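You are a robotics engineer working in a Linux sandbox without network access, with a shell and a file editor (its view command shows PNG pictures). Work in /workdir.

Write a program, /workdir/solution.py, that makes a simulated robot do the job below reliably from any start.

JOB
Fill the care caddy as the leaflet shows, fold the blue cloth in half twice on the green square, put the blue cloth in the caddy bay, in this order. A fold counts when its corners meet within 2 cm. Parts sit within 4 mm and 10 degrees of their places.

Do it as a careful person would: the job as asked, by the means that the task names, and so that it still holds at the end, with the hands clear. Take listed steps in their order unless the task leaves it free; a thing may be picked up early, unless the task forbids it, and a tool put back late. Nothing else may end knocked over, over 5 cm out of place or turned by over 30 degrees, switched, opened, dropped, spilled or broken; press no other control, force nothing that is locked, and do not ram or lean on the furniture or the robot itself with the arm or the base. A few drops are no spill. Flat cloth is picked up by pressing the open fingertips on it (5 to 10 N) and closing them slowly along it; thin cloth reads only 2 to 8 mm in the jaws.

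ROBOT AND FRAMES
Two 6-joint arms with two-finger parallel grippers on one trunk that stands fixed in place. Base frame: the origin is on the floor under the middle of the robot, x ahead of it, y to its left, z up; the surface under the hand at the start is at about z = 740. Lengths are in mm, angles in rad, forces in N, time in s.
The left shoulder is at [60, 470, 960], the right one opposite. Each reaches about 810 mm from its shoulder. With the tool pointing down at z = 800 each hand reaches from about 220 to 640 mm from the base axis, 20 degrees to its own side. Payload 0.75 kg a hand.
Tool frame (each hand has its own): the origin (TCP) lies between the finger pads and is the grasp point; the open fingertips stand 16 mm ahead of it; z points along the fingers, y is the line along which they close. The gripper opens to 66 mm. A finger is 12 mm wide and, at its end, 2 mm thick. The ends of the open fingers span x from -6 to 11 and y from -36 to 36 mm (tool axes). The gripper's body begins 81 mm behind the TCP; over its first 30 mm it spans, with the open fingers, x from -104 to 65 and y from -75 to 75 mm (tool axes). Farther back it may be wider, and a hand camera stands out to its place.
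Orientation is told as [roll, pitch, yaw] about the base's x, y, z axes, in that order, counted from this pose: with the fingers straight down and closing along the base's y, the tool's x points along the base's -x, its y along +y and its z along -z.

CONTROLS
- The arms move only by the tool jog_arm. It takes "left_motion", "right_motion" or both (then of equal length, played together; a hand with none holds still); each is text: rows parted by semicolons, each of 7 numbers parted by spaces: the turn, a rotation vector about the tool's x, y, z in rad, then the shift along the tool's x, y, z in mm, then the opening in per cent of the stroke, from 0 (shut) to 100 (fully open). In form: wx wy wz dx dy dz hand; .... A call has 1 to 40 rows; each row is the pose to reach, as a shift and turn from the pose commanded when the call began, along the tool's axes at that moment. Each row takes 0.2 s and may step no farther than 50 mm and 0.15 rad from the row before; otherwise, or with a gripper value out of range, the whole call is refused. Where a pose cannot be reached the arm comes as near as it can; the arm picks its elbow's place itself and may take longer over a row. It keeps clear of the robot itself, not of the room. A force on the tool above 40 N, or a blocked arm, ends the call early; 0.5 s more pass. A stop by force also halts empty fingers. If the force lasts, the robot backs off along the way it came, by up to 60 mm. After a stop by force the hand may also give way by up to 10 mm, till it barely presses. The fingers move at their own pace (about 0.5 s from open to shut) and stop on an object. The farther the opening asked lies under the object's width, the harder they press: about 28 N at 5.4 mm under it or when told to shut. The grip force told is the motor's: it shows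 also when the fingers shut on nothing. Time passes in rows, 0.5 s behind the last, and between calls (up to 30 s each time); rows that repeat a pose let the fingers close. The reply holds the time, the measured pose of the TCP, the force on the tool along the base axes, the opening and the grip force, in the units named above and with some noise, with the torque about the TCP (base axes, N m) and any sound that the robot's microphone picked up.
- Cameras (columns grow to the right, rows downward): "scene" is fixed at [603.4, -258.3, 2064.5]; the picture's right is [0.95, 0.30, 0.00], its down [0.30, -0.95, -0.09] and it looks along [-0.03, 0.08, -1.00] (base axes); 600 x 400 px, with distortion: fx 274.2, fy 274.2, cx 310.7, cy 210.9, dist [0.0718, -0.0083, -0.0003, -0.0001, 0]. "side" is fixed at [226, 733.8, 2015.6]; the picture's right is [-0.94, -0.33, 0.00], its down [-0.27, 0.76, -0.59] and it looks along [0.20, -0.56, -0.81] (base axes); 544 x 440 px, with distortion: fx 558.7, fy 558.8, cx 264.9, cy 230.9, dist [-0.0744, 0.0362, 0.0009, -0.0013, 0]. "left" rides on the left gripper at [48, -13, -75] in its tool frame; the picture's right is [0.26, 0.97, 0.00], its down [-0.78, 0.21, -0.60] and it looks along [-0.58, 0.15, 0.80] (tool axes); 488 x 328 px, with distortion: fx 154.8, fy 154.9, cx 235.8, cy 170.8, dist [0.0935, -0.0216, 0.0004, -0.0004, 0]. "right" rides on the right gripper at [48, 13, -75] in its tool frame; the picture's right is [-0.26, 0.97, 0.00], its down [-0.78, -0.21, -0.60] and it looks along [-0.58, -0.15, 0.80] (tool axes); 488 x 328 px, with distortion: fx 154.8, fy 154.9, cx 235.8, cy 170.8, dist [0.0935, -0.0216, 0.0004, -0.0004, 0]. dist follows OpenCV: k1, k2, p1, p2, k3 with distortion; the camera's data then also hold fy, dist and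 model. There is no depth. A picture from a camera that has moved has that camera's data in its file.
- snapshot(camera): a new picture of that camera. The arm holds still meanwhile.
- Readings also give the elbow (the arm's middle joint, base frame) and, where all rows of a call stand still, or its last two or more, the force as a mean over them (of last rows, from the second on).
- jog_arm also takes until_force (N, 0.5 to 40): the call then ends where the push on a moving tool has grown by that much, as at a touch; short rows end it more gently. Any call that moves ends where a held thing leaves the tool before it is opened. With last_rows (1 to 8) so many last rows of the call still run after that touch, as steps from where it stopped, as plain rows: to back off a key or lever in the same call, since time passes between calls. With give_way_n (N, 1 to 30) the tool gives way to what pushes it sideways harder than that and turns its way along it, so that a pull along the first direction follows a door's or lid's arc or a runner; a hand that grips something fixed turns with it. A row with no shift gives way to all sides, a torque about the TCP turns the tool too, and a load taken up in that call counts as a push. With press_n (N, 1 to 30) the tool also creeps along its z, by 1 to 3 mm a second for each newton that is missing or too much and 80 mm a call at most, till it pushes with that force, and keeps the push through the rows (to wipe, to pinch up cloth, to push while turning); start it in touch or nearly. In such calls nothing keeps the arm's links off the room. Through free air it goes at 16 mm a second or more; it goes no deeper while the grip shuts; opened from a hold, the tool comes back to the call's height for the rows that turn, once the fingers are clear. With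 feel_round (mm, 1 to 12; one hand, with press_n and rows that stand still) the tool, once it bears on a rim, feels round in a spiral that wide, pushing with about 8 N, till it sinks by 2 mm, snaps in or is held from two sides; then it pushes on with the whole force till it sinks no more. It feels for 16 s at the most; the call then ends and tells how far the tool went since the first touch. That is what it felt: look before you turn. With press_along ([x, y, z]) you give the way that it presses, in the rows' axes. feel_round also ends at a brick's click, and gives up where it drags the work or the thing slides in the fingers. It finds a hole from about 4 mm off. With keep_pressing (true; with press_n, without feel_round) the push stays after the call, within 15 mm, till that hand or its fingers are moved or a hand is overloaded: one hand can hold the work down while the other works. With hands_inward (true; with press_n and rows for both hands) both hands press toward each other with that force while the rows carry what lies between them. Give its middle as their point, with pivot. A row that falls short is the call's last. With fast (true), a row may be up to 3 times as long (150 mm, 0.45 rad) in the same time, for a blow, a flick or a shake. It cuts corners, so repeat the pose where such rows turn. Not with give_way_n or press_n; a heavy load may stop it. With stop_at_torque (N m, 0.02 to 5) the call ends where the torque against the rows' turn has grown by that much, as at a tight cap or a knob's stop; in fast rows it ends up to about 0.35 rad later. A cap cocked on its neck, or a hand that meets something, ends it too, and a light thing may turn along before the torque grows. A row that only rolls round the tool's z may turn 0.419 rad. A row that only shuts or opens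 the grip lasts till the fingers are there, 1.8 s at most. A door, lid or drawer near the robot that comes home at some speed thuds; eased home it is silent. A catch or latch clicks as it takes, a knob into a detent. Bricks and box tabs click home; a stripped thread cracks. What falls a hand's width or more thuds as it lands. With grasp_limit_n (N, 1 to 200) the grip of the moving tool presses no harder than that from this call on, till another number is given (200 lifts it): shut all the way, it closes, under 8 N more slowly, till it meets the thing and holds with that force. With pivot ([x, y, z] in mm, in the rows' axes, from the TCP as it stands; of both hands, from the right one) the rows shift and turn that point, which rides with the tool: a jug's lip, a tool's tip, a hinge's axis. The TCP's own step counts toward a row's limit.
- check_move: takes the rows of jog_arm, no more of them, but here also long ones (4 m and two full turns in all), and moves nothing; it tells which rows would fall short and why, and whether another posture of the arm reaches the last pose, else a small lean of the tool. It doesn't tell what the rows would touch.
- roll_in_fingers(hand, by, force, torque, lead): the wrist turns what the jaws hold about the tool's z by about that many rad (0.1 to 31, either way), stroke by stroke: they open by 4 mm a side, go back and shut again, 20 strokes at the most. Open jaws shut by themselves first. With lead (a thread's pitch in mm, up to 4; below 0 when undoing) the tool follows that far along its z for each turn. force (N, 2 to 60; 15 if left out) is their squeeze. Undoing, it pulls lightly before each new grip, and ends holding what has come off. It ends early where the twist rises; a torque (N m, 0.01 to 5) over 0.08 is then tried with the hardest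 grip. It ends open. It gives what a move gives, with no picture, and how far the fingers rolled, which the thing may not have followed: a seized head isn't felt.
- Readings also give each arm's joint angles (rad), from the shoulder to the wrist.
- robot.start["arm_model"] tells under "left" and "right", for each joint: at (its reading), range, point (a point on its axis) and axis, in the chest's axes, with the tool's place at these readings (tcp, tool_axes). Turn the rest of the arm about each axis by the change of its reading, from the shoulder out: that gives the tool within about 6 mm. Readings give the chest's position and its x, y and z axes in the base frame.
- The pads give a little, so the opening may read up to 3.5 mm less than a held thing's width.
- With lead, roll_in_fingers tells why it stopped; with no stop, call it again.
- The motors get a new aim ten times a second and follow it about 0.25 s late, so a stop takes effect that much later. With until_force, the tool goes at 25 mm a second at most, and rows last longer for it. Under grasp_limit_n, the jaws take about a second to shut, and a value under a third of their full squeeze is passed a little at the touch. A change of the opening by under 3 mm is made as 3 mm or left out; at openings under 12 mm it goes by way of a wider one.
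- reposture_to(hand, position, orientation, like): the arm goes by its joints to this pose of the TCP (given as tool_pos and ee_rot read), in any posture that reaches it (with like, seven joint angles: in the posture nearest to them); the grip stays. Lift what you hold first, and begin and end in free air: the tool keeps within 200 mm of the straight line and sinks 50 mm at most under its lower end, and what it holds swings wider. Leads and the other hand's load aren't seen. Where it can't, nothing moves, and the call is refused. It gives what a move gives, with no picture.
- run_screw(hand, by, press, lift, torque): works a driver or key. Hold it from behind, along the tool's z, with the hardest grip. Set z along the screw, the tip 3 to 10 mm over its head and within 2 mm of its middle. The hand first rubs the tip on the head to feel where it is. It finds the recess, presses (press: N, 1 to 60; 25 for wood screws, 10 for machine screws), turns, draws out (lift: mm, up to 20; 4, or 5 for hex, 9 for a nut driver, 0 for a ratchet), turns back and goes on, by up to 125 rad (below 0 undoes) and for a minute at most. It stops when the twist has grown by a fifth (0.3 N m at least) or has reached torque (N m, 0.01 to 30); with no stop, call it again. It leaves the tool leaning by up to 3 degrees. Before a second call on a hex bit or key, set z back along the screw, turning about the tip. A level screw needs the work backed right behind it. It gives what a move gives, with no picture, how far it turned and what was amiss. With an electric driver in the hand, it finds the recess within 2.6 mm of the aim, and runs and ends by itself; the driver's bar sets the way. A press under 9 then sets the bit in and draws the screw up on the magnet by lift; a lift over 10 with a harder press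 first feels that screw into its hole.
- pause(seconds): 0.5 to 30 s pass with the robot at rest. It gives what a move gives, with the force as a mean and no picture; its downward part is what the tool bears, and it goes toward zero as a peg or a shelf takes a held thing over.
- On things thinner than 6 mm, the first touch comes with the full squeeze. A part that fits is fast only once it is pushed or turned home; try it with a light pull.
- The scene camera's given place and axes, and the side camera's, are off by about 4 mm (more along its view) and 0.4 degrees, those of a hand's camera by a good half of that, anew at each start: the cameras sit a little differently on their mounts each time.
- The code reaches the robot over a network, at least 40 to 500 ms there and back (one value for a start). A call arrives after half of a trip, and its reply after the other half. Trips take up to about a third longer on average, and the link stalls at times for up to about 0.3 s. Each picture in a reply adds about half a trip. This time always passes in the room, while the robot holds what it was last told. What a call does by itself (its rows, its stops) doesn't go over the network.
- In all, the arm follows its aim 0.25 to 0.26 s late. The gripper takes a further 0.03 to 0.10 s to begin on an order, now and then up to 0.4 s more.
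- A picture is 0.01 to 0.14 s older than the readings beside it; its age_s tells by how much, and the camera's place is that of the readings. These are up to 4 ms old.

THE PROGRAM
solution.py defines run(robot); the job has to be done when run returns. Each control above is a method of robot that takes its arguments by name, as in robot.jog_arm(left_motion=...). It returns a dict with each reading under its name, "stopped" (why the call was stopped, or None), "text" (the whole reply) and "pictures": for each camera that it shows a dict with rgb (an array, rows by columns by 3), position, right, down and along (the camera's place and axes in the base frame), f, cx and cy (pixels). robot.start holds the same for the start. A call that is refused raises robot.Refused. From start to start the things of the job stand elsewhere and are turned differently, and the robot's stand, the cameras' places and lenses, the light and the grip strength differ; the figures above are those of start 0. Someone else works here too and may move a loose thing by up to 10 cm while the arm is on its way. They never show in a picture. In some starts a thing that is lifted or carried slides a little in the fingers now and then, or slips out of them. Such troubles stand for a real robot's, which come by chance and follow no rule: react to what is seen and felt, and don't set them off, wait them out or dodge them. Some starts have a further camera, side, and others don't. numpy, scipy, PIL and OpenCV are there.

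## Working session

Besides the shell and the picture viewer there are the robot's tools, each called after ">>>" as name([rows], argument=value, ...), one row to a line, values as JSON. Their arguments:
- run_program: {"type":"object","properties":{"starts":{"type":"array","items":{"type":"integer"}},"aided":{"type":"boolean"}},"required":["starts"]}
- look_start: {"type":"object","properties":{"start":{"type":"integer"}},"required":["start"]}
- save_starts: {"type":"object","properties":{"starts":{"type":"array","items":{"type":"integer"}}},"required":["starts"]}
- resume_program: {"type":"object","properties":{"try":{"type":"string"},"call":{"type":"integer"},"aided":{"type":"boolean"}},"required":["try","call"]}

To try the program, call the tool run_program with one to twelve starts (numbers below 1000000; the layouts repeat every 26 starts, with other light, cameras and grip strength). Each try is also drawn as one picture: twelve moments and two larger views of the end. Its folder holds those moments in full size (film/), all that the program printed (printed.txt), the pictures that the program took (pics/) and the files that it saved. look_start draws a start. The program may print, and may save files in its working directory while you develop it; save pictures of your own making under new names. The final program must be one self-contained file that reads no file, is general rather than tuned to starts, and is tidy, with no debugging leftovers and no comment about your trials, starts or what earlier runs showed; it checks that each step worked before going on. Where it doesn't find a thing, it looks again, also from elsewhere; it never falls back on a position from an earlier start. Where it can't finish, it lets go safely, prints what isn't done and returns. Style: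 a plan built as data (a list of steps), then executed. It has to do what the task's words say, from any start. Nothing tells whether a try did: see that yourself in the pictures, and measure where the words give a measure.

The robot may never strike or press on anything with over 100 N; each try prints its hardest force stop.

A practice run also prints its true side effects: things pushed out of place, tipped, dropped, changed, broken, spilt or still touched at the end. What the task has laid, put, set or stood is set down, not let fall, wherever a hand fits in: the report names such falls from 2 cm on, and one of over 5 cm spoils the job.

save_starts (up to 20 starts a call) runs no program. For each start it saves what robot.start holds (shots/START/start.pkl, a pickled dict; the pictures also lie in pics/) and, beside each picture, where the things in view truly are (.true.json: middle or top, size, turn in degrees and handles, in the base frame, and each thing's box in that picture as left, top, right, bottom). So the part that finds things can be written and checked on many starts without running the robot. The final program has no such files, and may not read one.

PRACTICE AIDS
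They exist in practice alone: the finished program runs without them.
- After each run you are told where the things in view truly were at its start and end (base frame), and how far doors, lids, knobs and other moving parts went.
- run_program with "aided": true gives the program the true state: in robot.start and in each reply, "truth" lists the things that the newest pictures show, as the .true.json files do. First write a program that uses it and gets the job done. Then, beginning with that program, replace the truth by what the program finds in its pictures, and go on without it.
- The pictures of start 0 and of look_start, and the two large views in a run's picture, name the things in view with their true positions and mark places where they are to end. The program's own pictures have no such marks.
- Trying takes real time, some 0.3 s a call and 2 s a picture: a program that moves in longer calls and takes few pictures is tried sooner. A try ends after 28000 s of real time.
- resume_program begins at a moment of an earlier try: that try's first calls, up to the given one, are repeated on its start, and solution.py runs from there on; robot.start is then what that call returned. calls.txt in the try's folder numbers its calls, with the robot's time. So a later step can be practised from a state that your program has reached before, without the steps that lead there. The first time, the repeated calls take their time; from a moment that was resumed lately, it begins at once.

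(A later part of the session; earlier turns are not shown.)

```bash
cd /workdir; cat dev/lab2.py; cat exp/b3.py
```

```text
from dev.fold import *
def idx(s,n): return [s.order['ADBC'.index(k)] for k in n]
def at(s,n,c=None): c=s.known() if c is None else c; return c[idx(s,n)].mean(0)
def corner_frame(s,target,c=None):
    """origin in the lower corner(s); u along the way the flap came from, v along the other edge"""
    o=at(s,target,c)*[1,1,0]+[0,0,TABLE]; y=flat(at(s,'D',c)-at(s,'C',c)); x=np.cross(y,UP)
    if target in('D','C'): return o,x,(-y if target=='D' else y)
    u=s.along if target=='BC' else -s.along; return o,u,np.cross(s.along,UP)
def plan(fr,first,W):
    ws=[first]
    for w in W: ws.append(world(fr,[*w,0][:5],ws[-1][3]))
    return ws
def hold(s,held,fr,yaw,W,inner=34,outer=-10,tilt=2,side=0):
    o,u,v=fr; d=u*np.cos(np.radians(yaw))+v*np.sin(np.radians(yaw)); c=at(s,held)+side*v
    s.at=np.r_[(c+inner*d)[:2],TABLE+3,bearing(d),-tilt]; s.f,s.sl=s.flip_for(plan(fr,s.at,W)); return s.take(c,d,s.f,inner,outer,tilt)
def move(s,fr,W,speed=151):
    ws=plan(fr,s.at,W); s.at=ws[-1]; return glide(s,ws,s.f,speed)
def drop(s):
    s.R.settle(tipped(s.at,s.f),TIP,(2,3),2); s.let_go()
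def above(s,tag,at=None):
    R=s.R; at=np.array(s.truth['centre'])+s.off if at is None else at; R.opening=66; rise(R,830); R.swing(tool_pose([at[0]-125,at[1]-10,985],0,-25,10)); c=s.now(tag)
    top_view(s,s.shots[-1][1],np.array(s.truth['centre'])+s.off,c,tag,175,1.75); return c
def pairs(s):
    return {n:np.array(rel(corner_frame(s,t),at(s,n))[:2]) for n,t in('AD','BC')}
def report1(s,tag):
    c=above(s,tag); p=s.shots[-1][1]; fr=s.frame1(c); g=pairs(s)
    print('  R',tag,'A',g['A'].tolist(),'B',g['B'].tolist(),'top %.0f'%(s.truth['top_z']-TABLE),'crease',profile(s,p),'drift',ri(fr[0]-s.o0)[:2],'%.0f'%bearing(fr[1])); return g
def first_fold(s,tag,held,W,stops,yaw=135,side=0,inner=34,**kw):
    s.name(); target={'A':'D','B':'C'}[held]; free='B' if held=='A' else 'A'; s.o0=s.frame1(s.known())[0]
    for t in range(2):
        if hold(s,held,corner_frame(s,target),yaw,W,inner,inner-44,side=side): break
        s.let_go(40); s.over('again')
    s.now('held'); fr=corner_frame(s,target); trail=[]
    for a,b in zip([0,*stops],[*stops,len(W)]):
        move(s,fr,W[a:b])
        if b<len(W):
            s.now('step'); out=np.array(rel(corner_frame(s,target),np.array(s.truth['corners'])+s.off)); trail.append(str(rel(corner_frame(s,{'A':'D','B':'C'}[free]),at(s,free))).replace(' ',''))
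    drop(s); trail and print('  R   free corner',*trail,'slack %.0f'%s.sl); return report1(s,tag)
def report2(s,tag,fr):
    c=above(s,tag); o=at(s,s.base)*[1,1,0]+[0,0,TABLE]
    print('  R',tag,stack(s),'ADBC',str(rel((o,*fr[1:]),c[s.order])).replace(' ',''),'drift',rel(fr,o)[:2])
def second_fold(s,tag,held,W,stops,yaw=135,side=0,inner=44,outer=-16,tilt=4):
    s.along=flat(at(s,'AD')-at(s,'BC')); s.base=target='BC' if held=='AD' else 'AD'
    for t in range(2):
        if hold(s,held,corner_frame(s,target),yaw,W,inner,outer,tilt,side): break
        s.let_go(40); s.over('again')
    w=s.R.width; fr0=corner_frame(s,target)
    for a,b in zip([0,*stops],[*stops,len(W)]):
        s.now('step'); fr=corner_frame(s,target); held_at=rel((s.tip()*[1,1,0]+[0,0,TABLE],*fr[1:]),s.known()[idx(s,held)]-UP*(s.tip()[2]-TABLE)); move(s,fr,W[a:b],110)
    drop(s); print('  R   w',w,'in hand',held_at,'slack %.0f'%s.sl); report2(s,tag,fr0)
def results(pattern):
    import glob
    rows=[(l.split('_start')[1],[t[3:].rstrip() for t in open(l+'/full.txt') if t.startswith('  R') or 'Error' in t or 'Refused' in t]) for l in glob.glob('/workdir/runs/'+pattern)]
    for st,ls in sorted(rows,key=lambda r:int(r[0])):
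        print('==',st); print('\n'.join(ls))
def table(pattern,want,cols=6,out='/workdir/v/a.png'):
    import glob
    runs=sorted(glob.glob(f'/workdir/runs/{pattern}/shots.pkl'),key=lambda r:int(r.split('_start')[1].split('/')[0])); ims=[]
    for w in want:
        for r in runs:
            got=[t[2] for t in pickle.load(open(r,'rb'))[0] if t[2] is not None and t[0].startswith(w)]; ims.append(got[-1] if got else np.zeros((9,9,3),np.uint8))
    grid(ims,cols,out)
STARTS=[1,5,7,8,18,24,27,31,33,34,44,50]
HEAD=[(137,171,50,155,0),(-30,168,84,165,0),(-8,102,122,190,0)]
def correct(s,n,tag,lean=25):
    target={'A':'D','B':'C'}[n]; fr=corner_frame(s,target); e=pairs(s)[n]; t=e+24; end=(21,21,14,45,-lean)
    if e[0]>8: W=[(t[0]-8,t[1],45,45,0),(8,30,60,45,0),(4,18,22,45,-10),end]
    elif e[1]>8: W=[((t[0]+21)/2,(t[1]+12)/2,24,45,0),(21,10,16,45,-10),end]
    elif e[0]<min(pairs(s)['B' if n=='A' else 'A'][0]-14,-16): W=[(50,30,62,45,0),(30,22,36,45,-10),end]
    else: W=[(25,24,20,45,-10),(48,24,20,45,-15),end]
    if not hold(s,n,fr,45,W,tilt=2 if min(e)<-15 else .7): s.let_go(40); print('  R   empty'); return report1(s,tag+n)
    w=s.R.width; s.now('held'); move(s,corner_frame(s,target),W,110); drop(s); return report1(s,tag+n+' w%.1f'%w)
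def tidy(s,g,tries=3,limit=12):
    for k in range(tries):
        n=max(g,key=lambda n:norm(g[n])*(1.5 if n=='B' else 1)*(norm(g[n])>limit))
        if not limit<norm(g[n])<100: break
        g=correct(s,n,'fix')
    return g
def tip_pose(p,heading,tilt=0,spin=0): T=tool_pose((0,0,0),heading,tilt,spin); return pose(np.asarray(p,float)-T[:3,:3]@TIP,T[:3,:3])
def through(s,ws,speed,spin=0):
    """ws: x, y, z of the fingertips, heading, tilt"""
    ws=np.array(ws,float); t=np.cumsum([0]+[max(norm(b[:3]-a[:3]),norm(b[3:]-a[3:])*1.5,1) for a,b in zip(ws,ws[1:])]); t/=t[-1]
    def way(u): w=[np.interp(u,t,v) for v in ws.T]; return s.R.joints_for(tip_pose(w[:3],w[3],w[4],spin))
    return s.R.free_move(way,speed)
def leaning(R,p,a,least=0,spin=0):
    best=max(range(int(least),88,2),key=lambda l:min(R.slack(tip_pose(p,a,l,spin)),3)-l*1e-3); return np.r_[p,a,best]
def spy(s,tag,at,half=150):
    p=s.b.left.look(); c=s.known(); s.shots.append((tag,p,label(seen_from(p,at,half,(300,250)),f'{s.start} {tag}'),c,s.truth['top_z'])); return c
def carry_stack(s,inset=60,spin=0,W=64,force=8,touch=60,hang=125,eyes=True):
    R=s.R; b=s.b; c=s.known(); mid=np.array(s.truth['centre'])+s.off; tip=c.mean(0)*[1,1,0]+UP*TABLE; inw=flat(mid-tip); a0=bearing(inw); g=tip+inset*inw
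    bay=apply(b.caddy,[*BAY_CENTRE[:2],FLOOR-DECK]); d=flat(apply(b.caddy,[1,1,0])-b.caddy[:3,3]); a=bearing(d); fr=(bay,d,np.cross(UP,d))
    if eyes: b.left.swing(tool_pose(bay+[-210,130,170],-40,35,-12))
    s.press(tip_pose(g+UP*22,a0,0,spin),W,force); z0=s.tip()[2]-TABLE; R.set_opening(0,12,press_n=force); s.now('bay gripped'); print('grip z %.0f'%z0,'w',R.width,ri(s.known()[s.order]-s.tip()))
    end=inset-99-3; ws=[np.r_[s.tip(),a0,0],np.r_[g+inw*50+UP*100,a0,5],np.r_[g+inw*100+UP*185,a,15],leaning(R,bay+d*(touch-40)+[0,-90,hang+65],a,25,spin),leaning(R,bay+d*touch+UP*(hang+40),a,25,spin)]
    for u in(0,.33,.66,1): ws.append(leaning(R,bay+d*(touch+(end-touch)*u)+UP*(hang+(20-hang)*u),a,20,spin))
    print('leans',[int(w[4]) for w in ws],['%.0f'%R.slack(tip_pose(w[:3],w[3],w[4],spin)) for w in ws]); through(s,ws[:5],120,spin)
    for k in range(4,9):
        if eyes or k==8:
            c=spy(s,'bay %d'%k,bay+UP*(130-25*(k-4))+d*20); out=np.array(rel(fr,np.array(s.truth['corners'])+s.off)); print(' w',R.width,'tip',rel(fr,s.tip()),rel(fr,c[s.order]),'far',out[np.argmax(out[:,0])].tolist())
        if k<8: through(s,ws[k:k+2],70,spin)
    R.set_opening(W,4); R.line(shifted(R.tool,-60*R.tool[:3,2]+UP*20),80); c=spy(s,'bay end',bay+UP*10); out=np.array(s.truth['corners'])[:,:2]+s.off[:2]-bay[:2]
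    print('bay',stack(s),ri(c[s.order]-bay),'outline',ri(out))
def down(T): return list(-T[2,:3].round(4))
def bear(s,T,W,force):
    R=s.R; R.opening=W; rise(R,830); R.swing(at_height(T,max(T[2,3]+35,815))); R.line(T,90); R.settle(T,TIP,(2.5,.6),3); R.set_opening(W,8,press_n=force,press_along=down(T))
def stack_pose(s):
    c=s.known(); out=np.array(s.truth['corners'])+s.off; mid=out.mean(0)*[1,1,0]+UP*TABLE; return mid,flat(mid-c.mean(0))
def bay_frame(s):
    b=s.b; d=flat(apply(b.caddy,[1,1,0])-b.caddy[:3,3]); return apply(b.caddy,[*BAY_CENTRE[:2],FLOOR-DECK]),d,np.cross(UP,d)
def shove(s,p,q,a,b,z=14,force=5):
    """press at p with the closing line across bearing a, end at q across bearing b"""
    R=s.R; lean=max(leaning(R,np.r_[r[:2],TABLE+6],h)[4] for r,h in((p,a),(q,b)))
    bear(s,tip_pose(np.r_[p[:2],TABLE+z],a,lean),60,force); T=tip_pose(np.r_[q[:2],s.tip()[2]],b,lean); R.line(T,60,press_n=force,press_along=down(T)); R.lift(R.tool[2,3]+60,100); return lean
def bay_report(s,tag):
    R=s.R; bay=bay_frame(s)[0]; rise(R,860); R.opening=66; R.swing(tip_pose(leaning(R,bay+[-90,-90,170],47,10)[:3],47,25,10)); c=s.now(tag); p=s.shots[-1][1]
    top_view(s,p,bay,c,tag,150,1.5); print('  R',tag,stack(s),str(ri(c[s.order]-bay)).replace(' ',''),'outline',str(ri(np.array(s.truth['corners'])[:,:2]+s.off[:2]-bay[:2])).replace(' ',''))
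def drag_stack(s,tag,inset=52,lift=45,first=False,most=40):
    R=s.R; bay,d,e=bay_frame(s); a=bearing(d); mid,inw=stack_pose(s)
    if first:
        goal=bay+[-135,-215,0]; shove(s,mid+25*inw,goal+25*d,bearing(inw),a); R.lift(860); s.now('bay entry'); mid,inw=stack_pose(s); print('  R   entry',stack(s),ri(mid-goal)[:2],'%.0f'%bearing(inw))
    g=mid+inset*inw; a0=bearing(inw); l0=leaning(R,g+UP*6,a0)[4]; T=tip_pose(g+UP*26,a0,l0); bear(s,T,64,8); R.set_opening(0,12,press_n=8,press_along=down(T)); w=R.width
    end=next(u for u in range(inset+3,-60,-5) if leaning(R,bay+u*d+UP*16,a)[4]<=most); side=bay+[-120,-150,0]
    pts=[g+inw*20+UP*lift]+([] if first else [np.r_[side[0]-25,side[1]-60,TABLE+lift]])+[side+UP*(lift+8),bay-40*d+UP*(lift+4),bay+(end-20)*d+UP*(lift-8),bay+end*d+UP*16]
    ws=[np.r_[s.tip(),a0,l0]]+[leaning(R,p,a) for p in pts]
    for u,v in zip(ws[1:],ws[2:]): v[4]=max(u[4],v[4])
    through(s,ws,90); c=s.now('bay held'); print('  R   w',w,R.width,'end',end,'lean',ws[-1][4],stack(s)); R.set_opening(60,4); R.line(shifted(R.tool,-50*R.tool[:3,2]+UP*30),80); bay_report(s,tag)
def centre_stack(s,tries=2):
    for k in range(tries):
        bay,d,e=bay_frame(s); mid,inw=stack_pose(s); off=(bay-mid)*[1,1,0]; yaw=bearing(d)-bearing(inw)
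        if np.abs(off).max()<10 and abs(yaw)<9: break
        lean=shove(s,mid+10*inw,bay+10*d,bearing(inw),bearing(d),z=24); bay_report(s,'bay shoved %s %.0f lean %d'%(ri(off)[:2],yaw,lean))
def pat(s,tag):
    mid,inw=stack_pose(s); q=s.known().mean(0)+14*inw; bear(s,tip_pose(np.r_[q[:2],TABLE+24],bearing(inw)),10,5); s.R.lift(800,100); above(s,tag); print('  R',tag,stack(s))
def filled(f):
    def run(robot):
        from dev.filllib import bench_for,final
        b=bench_for(robot)
        for n in b.parts:
            if n=='cap' and b.parts[n].pose is None: print('SKIP cap'); continue
            fill(b,n)
        b.view(b.left,apply(b.caddy,[0,80,0])); print('  R',final(b)); b.use(b.right); park(b.left); robot.snapshot(camera='scene')
        off=(b.square[:3,3]-robot.truth['green square']['top'])*[1,1,0]; robot.checkpoint((b,off,None),'filled'); import glob
        lab=Lab(robot,sorted(glob.glob('ck_*.pkl'))[-1]); robot.base=0
        try: f(lab)
        finally: lab.save()
    return run
def peek(s,q,b,tag,back=70,h=28,half=62):
    R=s.R; T=tool_pose(np.r_[(q-level(b)*back)[:2],TABLE+h+16],b,0,10); R.opening=66
    rise(R,820); R.swing(at_height(T,815)); R.line(T,120); c=s.now(tag); top_view(s,s.shots[-1][1],q+level(b)*30,c,tag,half,.55); return c
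def peek_at(s,n,tag):
    o,u,v=corner_frame(s,{'A':'D','B':'C'}[n]); peek(s,o,bearing(u+v),'peek %s %s'%(n,tag))
def relay(s,n,W,tag,speed=140):
    target={'A':'D','B':'C'}[n]; e=pairs(s)[n]
    if not hold(s,n,corner_frame(s,target),45,W,tilt=2 if min(e)<-15 else .7): s.let_go(40); print('  R   empty'); return report1(s,tag+n)
    w=s.R.width; s.now('held'); move(s,corner_frame(s,target),W,speed); drop(s); peek_at(s,n,tag); return report1(s,tag+n+' w%.1f'%w)
def recentre(s):
    o,x,y=s.frame1(s.known()); d=(s.centre-140*level(0)-o)*[1,1,0]
    if d[0]>22 or abs(d[1])>50: s.slide(o+80*x,o+80*level(0)+d,bearing(y),-bearing(x)); s.now('slid'); s.o0=s.frame1(s.known())[0]; print('  R   slid',pairs(s))
from dev.lab2 import *
END=[(0,35,55,220,0),(0,22,22,222,10),(20,21,14,225,25)]
N2=HEAD+[(-4,20,24,220,0),(122,119,169,210,0),(35,34,80,220,0)]+END
W2=[[210,60,90,145],[130,110,100,165],[50,100,80,195],[35,50,60,215],[22,22,22,225,15]]
W4=[[210,60,90,145],[130,110,100,165],[50,100,80,195],[32,45,58,215],[18,14,24,225,15],[22,20,16,225,28]]
ST=[1,6,0,2,4,5,7,8,10,12,13,14]
def main(s):
    k=ST.index(s.start); s.onto_square()
    g=first_fold(s,'one','A',N2,[]); s.ck('one'); g=tidy(s,g); s.ck('tidy')
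    if max(map(norm,g.values()))>35: return
    second_fold(s,'two W%d'%(2+2*(k%2)),'AD',[W2,W4][k%2],[4]); s.ck('two')
    if k%4<2: pat(s,'pat')
    drag_stack(s,'bay T%d'%(k%3),**[dict(),dict(first=True),dict(lift=70)][k%3]); s.ck('bay'); centre_stack(s)
run=filled(main)
```

```bash
cd /workdir; cat src/00_head.py src/10_geometry.py src/20_arm.py src/25_gripper.py
```

```text
"""Fill the care caddy, fold the blue cloth twice on the green square and lay it in the caddy's bay.

Lengths are in mm and poses are 4 x 4 matrices in the base frame, unless a name says otherwise.
"""
import copy
import itertools
from dataclasses import dataclass, field

import cv2
import numpy as np
from scipy import ndimage
from scipy.optimize import least_squares
from scipy.spatial.transform import Rotation

TABLE = 740.0                     # height of the table top
DECK = TABLE + 20                 # height of the caddy's top face
FLOOR = TABLE + 4                 # height of the floor of its bay and pockets
UP = np.array([0.0, 0.0, 1.0])


class Trouble(Exception):
    """A step did not work out."""


# ---------------------------------------------------------------- geometry

def turn(vector):
    return cv2.Rodrigues(np.asarray(vector, float))[0]


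def turn_vector(matrix):
    return Rotation.from_matrix(matrix[:3, :3]).as_rotvec()


def pose(point=(0, 0, 0), axes=None):
    result = np.eye(4)
    result[:3, 3] = point
    if axes is not None:
        result[:3, :3] = axes
    return result


def flat_pose(x, y, yaw, z=TABLE):
    return pose([x, y, z], turn([0, 0, yaw]))


def inverse(frame):
    return pose(-frame[:3, :3].T @ frame[:3, 3], frame[:3, :3].T)


def apply(frame, points):
    return np.asarray(points, float) @ frame[:3, :3].T + frame[:3, 3]


def shifted(frame, shift):
    return pose(frame[:3, 3] + shift, frame[:3, :3])


def at_height(frame, height):
    return shifted(frame, (height - frame[2, 3]) * UP)


def carried(tool, before, after, point=(0, 0, 0)):
    """The tool's pose once the frame it holds has that point and its z axis as in the other frame, by the least turn."""
    across = np.cross(before[:3, 2], after[:3, 2])
    swing = turn(unit(across) * np.arctan2(norm(across), before[:3, 2] @ after[:3, 2]))
    return pose(apply(after, point), swing) @ shifted(tool, -apply(before, point))


def blend(first, second, share):
    axes = turn(share * turn_vector(second[:3, :3] @ first[:3, :3].T)) @ first[:3, :3]
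    return pose(first[:3, 3] + share * (second[:3, 3] - first[:3, 3]), axes)


def unit(vectors):
    vectors = np.asarray(vectors, float)
    return vectors / np.maximum(np.linalg.norm(vectors, axis=-1, keepdims=True), 1e-9)


def norm(vector):
    return float(np.linalg.norm(vector))


def bearing(vector):
    """Direction of a vector seen from above, in degrees."""
    return float(np.degrees(np.arctan2(vector[1], vector[0])))


def level(degrees):
    """The horizontal unit vector with that bearing."""
    return np.array([np.cos(np.radians(degrees)), np.sin(np.radians(degrees)), 0.0])


def circle(count):
    angles = np.arange(count) * 2 * np.pi / count
    return np.c_[np.cos(angles), np.sin(angles), np.zeros(count)]


FINGERS_DOWN = np.diag([-1.0, 1.0, -1.0])


def tool_pose(point, heading, tilt=0.0, spin=0.0):
    """Fingers down, then leaning by tilt towards the heading and spun about themselves (degrees)."""
    axes = Rotation.from_euler("ZYZ", [heading, -tilt, spin], degrees=True).as_matrix()
    return pose(point, axes @ FINGERS_DOWN)


# ---------------------------------------------------------------- arms

UPPER_ARM, FOREARM, HAND = 305.85, 300.0, 199.7
UPPER_ARM_RISE = 1.3748           # elevation of the upper arm at joint reading zero
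STROKE = 66.0                     # opening of the gripper
JOINTS = [0, 1, 3, 4, 5, 6]       # the robot lists a seventh joint that does not move
SAG = np.radians([0.0, -0.22, -0.17, 0.0, 0.0, 0.0])        # how far a joint's aim has to lead it,
FRICTION = np.radians([0.17, 0.55, 0.3, 0.3, 0.2, 0.28])    # for its load and in the way it moves
AGILITY = np.radians([0.3, 0.07, 0.14, 0.8, 0.8, 0.8])      # how much of a fine correction each joint takes on
MAX_ROWS = 40


class Arm:
    """One arm: its kinematics, the errors of its readings, and its motions in true coordinates."""

    def __init__(self, robot, name):
        self.robot, self.name = robot, name
        self.sign = 1 if name == "right" else -1
        model = robot.start["arm_model"][name]
        self.shoulder = np.round(robot.start["chest position"], -1) + model["point"][1]
        self.limits = np.array(model["range"])[JOINTS]
        self.errors = np.zeros(15)      # joint offsets, shift of the base, shift and turn of the camera
        self.opening, self.snapped = STROKE, False
        self.drag = 4.0                 # what friction alone reads as an upward force while the tool sinks
        self.white = white_of(robot.start["pictures"][name]["rgb"])
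        self.take_readings(robot.start)
        self.command, self.doubt = self.reading, 0.2
        self.mount = self.told_mount = inverse(self.reading) @ camera_pose(robot.start["pictures"][name])

    def take_readings(self, reply):
        axes = Rotation.from_euler("xyz", reply[f"{self.name}_ee_rot"]).as_matrix() @ FINGERS_DOWN
        self.reading = pose(reply[f"{self.name}_tool_pos"], axes)
        self.joints = np.array(reply[f"{self.name}_joint angles"])[JOINTS]
        self.width = reply[f"{self.name}_gripper_width"]
        self.force = np.array(reply[f"{self.name}_contact_force"])
        self.reply = reply

    def forward(self, joints):
        """The pose of the tool of a faultless arm at these joint angles."""
        sign = self.sign
        axes = turn([0, 0, sign * joints[0]])
        wrist = self.shoulder + axes @ turn([0, joints[1] - UPPER_ARM_RISE, 0])[:, 0] * UPPER_ARM
        axes = axes @ turn([0, joints[1] + joints[2] - np.pi / 2, 0])
        wrist = wrist + axes[:, 0] * FOREARM
        axes = axes @ turn([sign * joints[3], 0, 0]) @ turn([0, joints[4] + np.pi / 2, 0])
        axes = axes @ turn([0, 0, sign * joints[5]])
        return pose(wrist + axes[:, 2] * HAND, axes)

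    def backward(self, tool):
        """The joint angles of a faultless arm for this pose, stretched out if it is too far."""
        wrist = tool[:3, 3] - HAND * tool[:3, 2] - self.shoulder
        heading = np.arctan2(wrist[1], wrist[0])
        span = np.clip(norm(wrist), 60, UPPER_ARM + FOREARM - 1)
        rise = np.arctan2(wrist[2], np.hypot(wrist[0], wrist[1]))
        upper = rise + np.arccos((UPPER_ARM ** 2 + span ** 2 - FOREARM ** 2) / (2 * UPPER_ARM * span))
        fore = rise - np.arccos((FOREARM ** 2 + span ** 2 - UPPER_ARM ** 2) / (2 * FOREARM * span))
        axes = turn([0, 0, heading]) @ turn([0, -fore, 0])
        along, side, above = axes.T @ tool[:3, 2]
        roll, pitch = np.arctan2(side, -above), np.arccos(np.clip(along, -1, 1))
        rest = (axes @ turn([roll, 0, 0]) @ turn([0, pitch + np.pi / 2, 0])).T @ tool[:3, 0]
        shoulder = UPPER_ARM_RISE - upper
        return np.array([self.sign * heading, shoulder, np.pi / 2 - shoulder - fore,
                         self.sign * roll, pitch, self.sign * np.arctan2(rest[1], rest[0])])

    def true_pose(self, joints, errors=None):
        errors = self.errors if errors is None else errors
        return shifted(self.forward(joints + errors[:6]), errors[6:9])

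    def corrected(self, reading, joints, errors=None):
        """Where the tool truly is when it is read at this pose."""
        return self.true_pose(joints, errors) @ inverse(self.forward(joints)) @ reading

    def true_mount(self, errors=None):
        errors = self.errors if errors is None else errors
        return pose(self.mount[:3, 3] + errors[9:12], turn(errors[12:15]) @ self.mount[:3, :3])

    def joints_for(self, tool):
        """The joint readings at which the tool truly has this pose."""
        return self.backward(shifted(tool, -self.errors[6:9])) - self.errors[:6]

    @property
    def tool(self):
        return self.corrected(self.reading, self.joints)

    def heading_to(self, point):
        return bearing(np.asarray(point)[:2] - self.shoulder[:2])

    def slack(self, tool):
        """How far this pose is inside the arm's comfortable range (mm, or as much at the joints)."""
        joints = self.joints_for(tool)
        span = norm(tool[:3, 3] - HAND * tool[:3, 2] - self.shoulder - self.errors[6:9])
        room = min(np.min(joints - self.limits[:, 0]), np.min(self.limits[:, 1] - joints)) - 0.1
        wrist = min(joints[4] - 0.3, 2.2 - abs(joints[3]))
        return min(592 - span, 150 * min(room, wrist))

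    def jog(self, path, openings=None, **options):
        """Send the arm through these joint readings, one for each row."""
        openings = [self.opening] * len(path) if openings is None else list(openings)
        for first in range(0, len(path), MAX_ROWS):
            rows, back = [], inverse(self.command)
            for joints, opening in zip(path[first:first + MAX_ROWS], openings[first:]):
                goal = self.forward(joints)
                step = back @ goal
                rows.append(" ".join(f"{v:.4f}" for v in
                                     (*turn_vector(step), *step[:3, 3], 100 * opening / STROKE)))
            self.take_readings(self.robot.jog_arm(**{f"{self.name}_motion": ";".join(rows)}, **options))
            self.opening = opening
            self.snapped |= any(sound in self.reply["text"] for sound in ("snap", "click"))
            # Rows count from the robot's own aim, which it moves untold when it halts or presses.
            halted = self.reply["stopped"] or "out of reach" in self.reply["text"]
            self.command = self.reading if halted else goal
            if "press_n" in options and not halted:
                sunk = self.reading[2, 3] - 1.8 * options["press_n"] - goal[2, 3]
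                along = goal[:3, :3] @ options.get("press_along", UP)
                self.command = shifted(goal, along * sunk / along[2])
            self.doubt = 1.0 if halted or "press_n" in options else self.doubt
            if halted:
                return False
        return True

    def aim(self):
        return self.backward(self.command)

    def free_move(self, way, speed):
        """A move through free air; how far it ends from its goal tells where the robot's aim has got to."""
        arrived = self.follow(way, speed)
        if arrived:
            miss = self.reading @ inverse(self.forward(way(1)))
            self.command = blend(self.command, miss @ self.command, self.doubt)
            self.doubt = max(self.doubt / (1 + self.doubt), 0.2)
        return arrived

    def follow(self, way, speed, keep_lead=False, **options):
        """Move along way(0..1), which gives joint readings, easing in and out."""
        shares = np.linspace(0, 1, 41)
        samples = [self.forward(way(s)) for s in shares]
        times = np.cumsum([0] + [max(norm(b[:3, 3] - a[:3, 3]) / min(speed * 0.2, 44),
                                     norm(turn_vector(b @ inverse(a))) / 0.125, 1e-6)
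                                 for a, b in zip(samples, samples[1:])])
        count = int(np.ceil(times[-1])) + 3
        pace = np.minimum(np.minimum(np.arange(1, count + 1), np.arange(count, 0, -1)) / 2.5, 1)
        first_lead, path = self.aim() - way(0), []
        for row, s in enumerate(np.interp(np.cumsum(pace) / pace.sum(), times / times[-1], shares)):
            moving = np.clip((way(s) - way(max(s - 0.1, 0))) / np.radians(0.1), -1, 1)
            taken_up = 0 if keep_lead else min((row + 1) / 4, 1)
            path.append(way(s) + (1 - taken_up) * first_lead + taken_up * (SAG + moving * FRICTION))
        return self.jog(path, **options)

    def arc(self, first, last):
        """The shortest way of the joints between two poses, lifted where it would dip under its ends."""
        start, goal, heights = self.joints_for(first), self.joints_for(last), (first[2, 3], last[2, 3])

        def way(s):
            between = self.true_pose(start + s * (goal - start))
            return self.joints_for(shifted(between, UP * max(np.interp(s, (0, 1), heights) - between[2, 3], 0)))
        return way

    def swing(self, tool, speed=220):
        return self.free_move(self.arc(self.tool, tool), speed)

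    def lift(self, height, speed=150):
        """Go straight up to a height."""
        tool = self.tool
        return self.free_move(lambda s: self.joints_for(shifted(tool, s * (height - tool[2, 3]) * UP)), speed)

    def trace(self, way, speed=150, **options):
        """Move the tool through the poses way(0..1), beginning where it is."""
        return self.follow(lambda s: self.joints_for(way(s)), speed, **options)

    def line(self, tool, speed=150, **options):
        start = self.tool
        return self.trace(lambda s: blend(start, tool, s), speed, **options)

    def creep(self, shift, speed=30, **options):
        """Go on by a short straight step with the joints loaded as they are."""
        return self.line(shifted(self.tool, shift), speed, keep_lead=True, **options)

    def miss(self, tool, point, allowed, at=None):
        """How far the tool is from a pose: a point of it seen from above, and its axes, in shares of what is allowed."""
        at = self.tool if at is None else at
        across, lean = allowed
        return np.r_[(apply(tool, point) - apply(at, point))[:2] / across,
                     np.degrees(turn_vector(tool @ inverse(at))) / [lean, lean, 2.0]]

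    def steer(self, tool, point, allowed, sink=0.0):
        """One step against the miss, and down by sink; the wrist, which sticks least, does the most."""
        here = self.true_pose(self.joints)
        slopes = np.array([self.miss(tool, point, allowed, here) -
                           self.miss(tool, point, allowed, self.true_pose(self.joints + 1e-3 * step))
                           for step in np.diag(AGILITY)]).T / 1e-3
        change = AGILITY * (slopes.T @ np.linalg.solve(slopes @ slopes.T + 0.1 * np.eye(5), self.miss(tool, point, allowed)))
        change *= 0.85 * min(1, np.radians(3) / np.abs(change).max())
        if sink:
            there = self.true_pose(self.joints + change)
            change = self.joints_for(shifted(there, (apply(here, point) - apply(there, point) - sink)[2] * UP)) - self.joints
        way = np.sign(change) * (np.abs(change) > np.radians(0.06))
        lead = self.aim() - self.joints
        return self.jog([self.aim() + change + way * np.clip(0.6 * FRICTION - way * (lead - SAG), 0, 1.5 * FRICTION)])

    def settle(self, tool, point, allowed, tries=6):
        """Work off what friction leaves of the miss; allowed holds mm across and degrees of lean."""
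        for _ in range(tries):
            miss = self.miss(tool, point, allowed)
            if max(norm(miss[:2]), norm(miss[2:4]), abs(miss[4])) < 1:
                return True
            self.steer(tool, point, allowed)
        return False

    def lower(self, tool, point, allowed, push=4.0, step=4.0):
        """Steer down to a pose in short steps, until it is reached, something snaps or it takes more than push (N)."""
        def gap():
            return (apply(self.tool, point) - apply(tool, point))[2]

        for _ in range(int(gap() / step + push / 2) + 6):
            before = gap()
            if before < 1.0 or self.snapped or not self.steer(tool, point, allowed, min(before, step)):
                return
            print("      step gap %.1f drag %.1f" % (gap(), self.drag), (apply(self.tool, point) - apply(tool, point))[:2], self.force)
            if before - gap() > 0.6 * step:
                self.drag += 0.25 * np.clip(self.force[2] - self.drag, -2, 2)
            elif self.force[2] > self.drag + push:
                return

    def set_opening(self, opening, rows=1, **options):
        openings = np.linspace(self.opening, opening, rows + 1)[1:]
        return self.jog([self.aim()] * rows, openings, **options)

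    def look(self):
        return Picture(self.robot.snapshot(camera=self.name)["pictures"][self.name], self)


# ---------------------------------------------------------------- the gripper's shape and what it must keep off

FINGERTIP = 16.0
FINGER_SECTIONS = np.array([      # in the tool frame: z, least x, greatest x, inner face, outer face
    (FINGERTIP, -4, 9, 0, 3), (-28, -17, 21, 2, 19), (-40, -23, 29, 3, 25), (-56, -25, 29, 4, 26),
    (-60, -19, 22, 4, 25), (-81, -19, 22, 4, 23)], float)


def finger_corners(width, side):
    """The four corners of each cross-section of one finger."""
    return np.array([[(x, side * (width / 2 + y), z) for x in (low, high) for y in (inner, outer)]
                     for z, low, high, inner, outer in FINGER_SECTIONS])


def finger_mask(picture):
    """Where the fingers hide the room from their hand's camera."""
    mask = np.zeros(picture.size, np.uint8)
    for side in (-1, 1):
        sections = picture.pixels(apply(picture.tool, finger_corners(picture.width, side)))
        for pair in zip(sections, sections[1:]):
            cv2.fillConvexPoly(mask, cv2.convexHull(np.vstack(pair).round().astype(np.int32)), 255)
    return cv2.dilate(mask, np.ones((5, 5), np.uint8))


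def box_points(*ranges, spacing=16):
    axes = [np.linspace(low, high, int((high - low) / spacing) + 2) for low, high in ranges]
    points = np.stack(np.meshgrid(*axes), -1).reshape(-1, 3)
    return points[np.any((points == points.min(0)) | (points == points.max(0)), 1)]


HAND_POINTS = np.vstack([box_points((-25, 27), (-75, 75), (-102, -81)),                 # rail
                         box_points((-40, 25), (-30, 30), (-200, -102), spacing=30),    # motor and wrist
                         box_points((40, 65), (-24, 24), (-95, -70)),                   # camera
                         box_points((-108, -55), (-22, 22), (-140, -95), spacing=22)])  # bracket


def finger_points(width):
    """Points on the outer faces and the edges of both fingers."""
    points = []
    for side in (-1, 1):
        corners = finger_corners(width, side)
        corners = np.concatenate([corners, corners[:, 1::2].mean(1, keepdims=True)], 1)
        for first, second in zip(corners, corners[1:]):
            points += list(np.linspace(first, second, int((first[0, 2] - second[0, 2]) / 8) + 1, endpoint=False))
    return np.vstack(points)


@dataclass
class Block:
    """A box to keep off, or with round set an upright cylinder in its frame."""
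    frame: np.ndarray
    half: tuple
    round: bool = False

    def distance(self, points):
        local = np.abs(apply(inverse(self.frame), points))
        if self.round:
            local = np.stack([np.hypot(local[..., 0], local[..., 1]), local[..., 2]], -1)
        beyond = local - self.half
        return np.linalg.norm(np.maximum(beyond, 0), axis=-1) + np.minimum(beyond.max(-1), 0)


def clearance(points, blocks):
    return min(float(block.distance(points).min()) for block in blocks)


ROBOT_BLOCKS = [Block(pose([0, 0, 600]), (195, 700, 250)),
                *(Block(pose([60, y, 900]), (125, 130), round=True) for y in (470, -470))]
```

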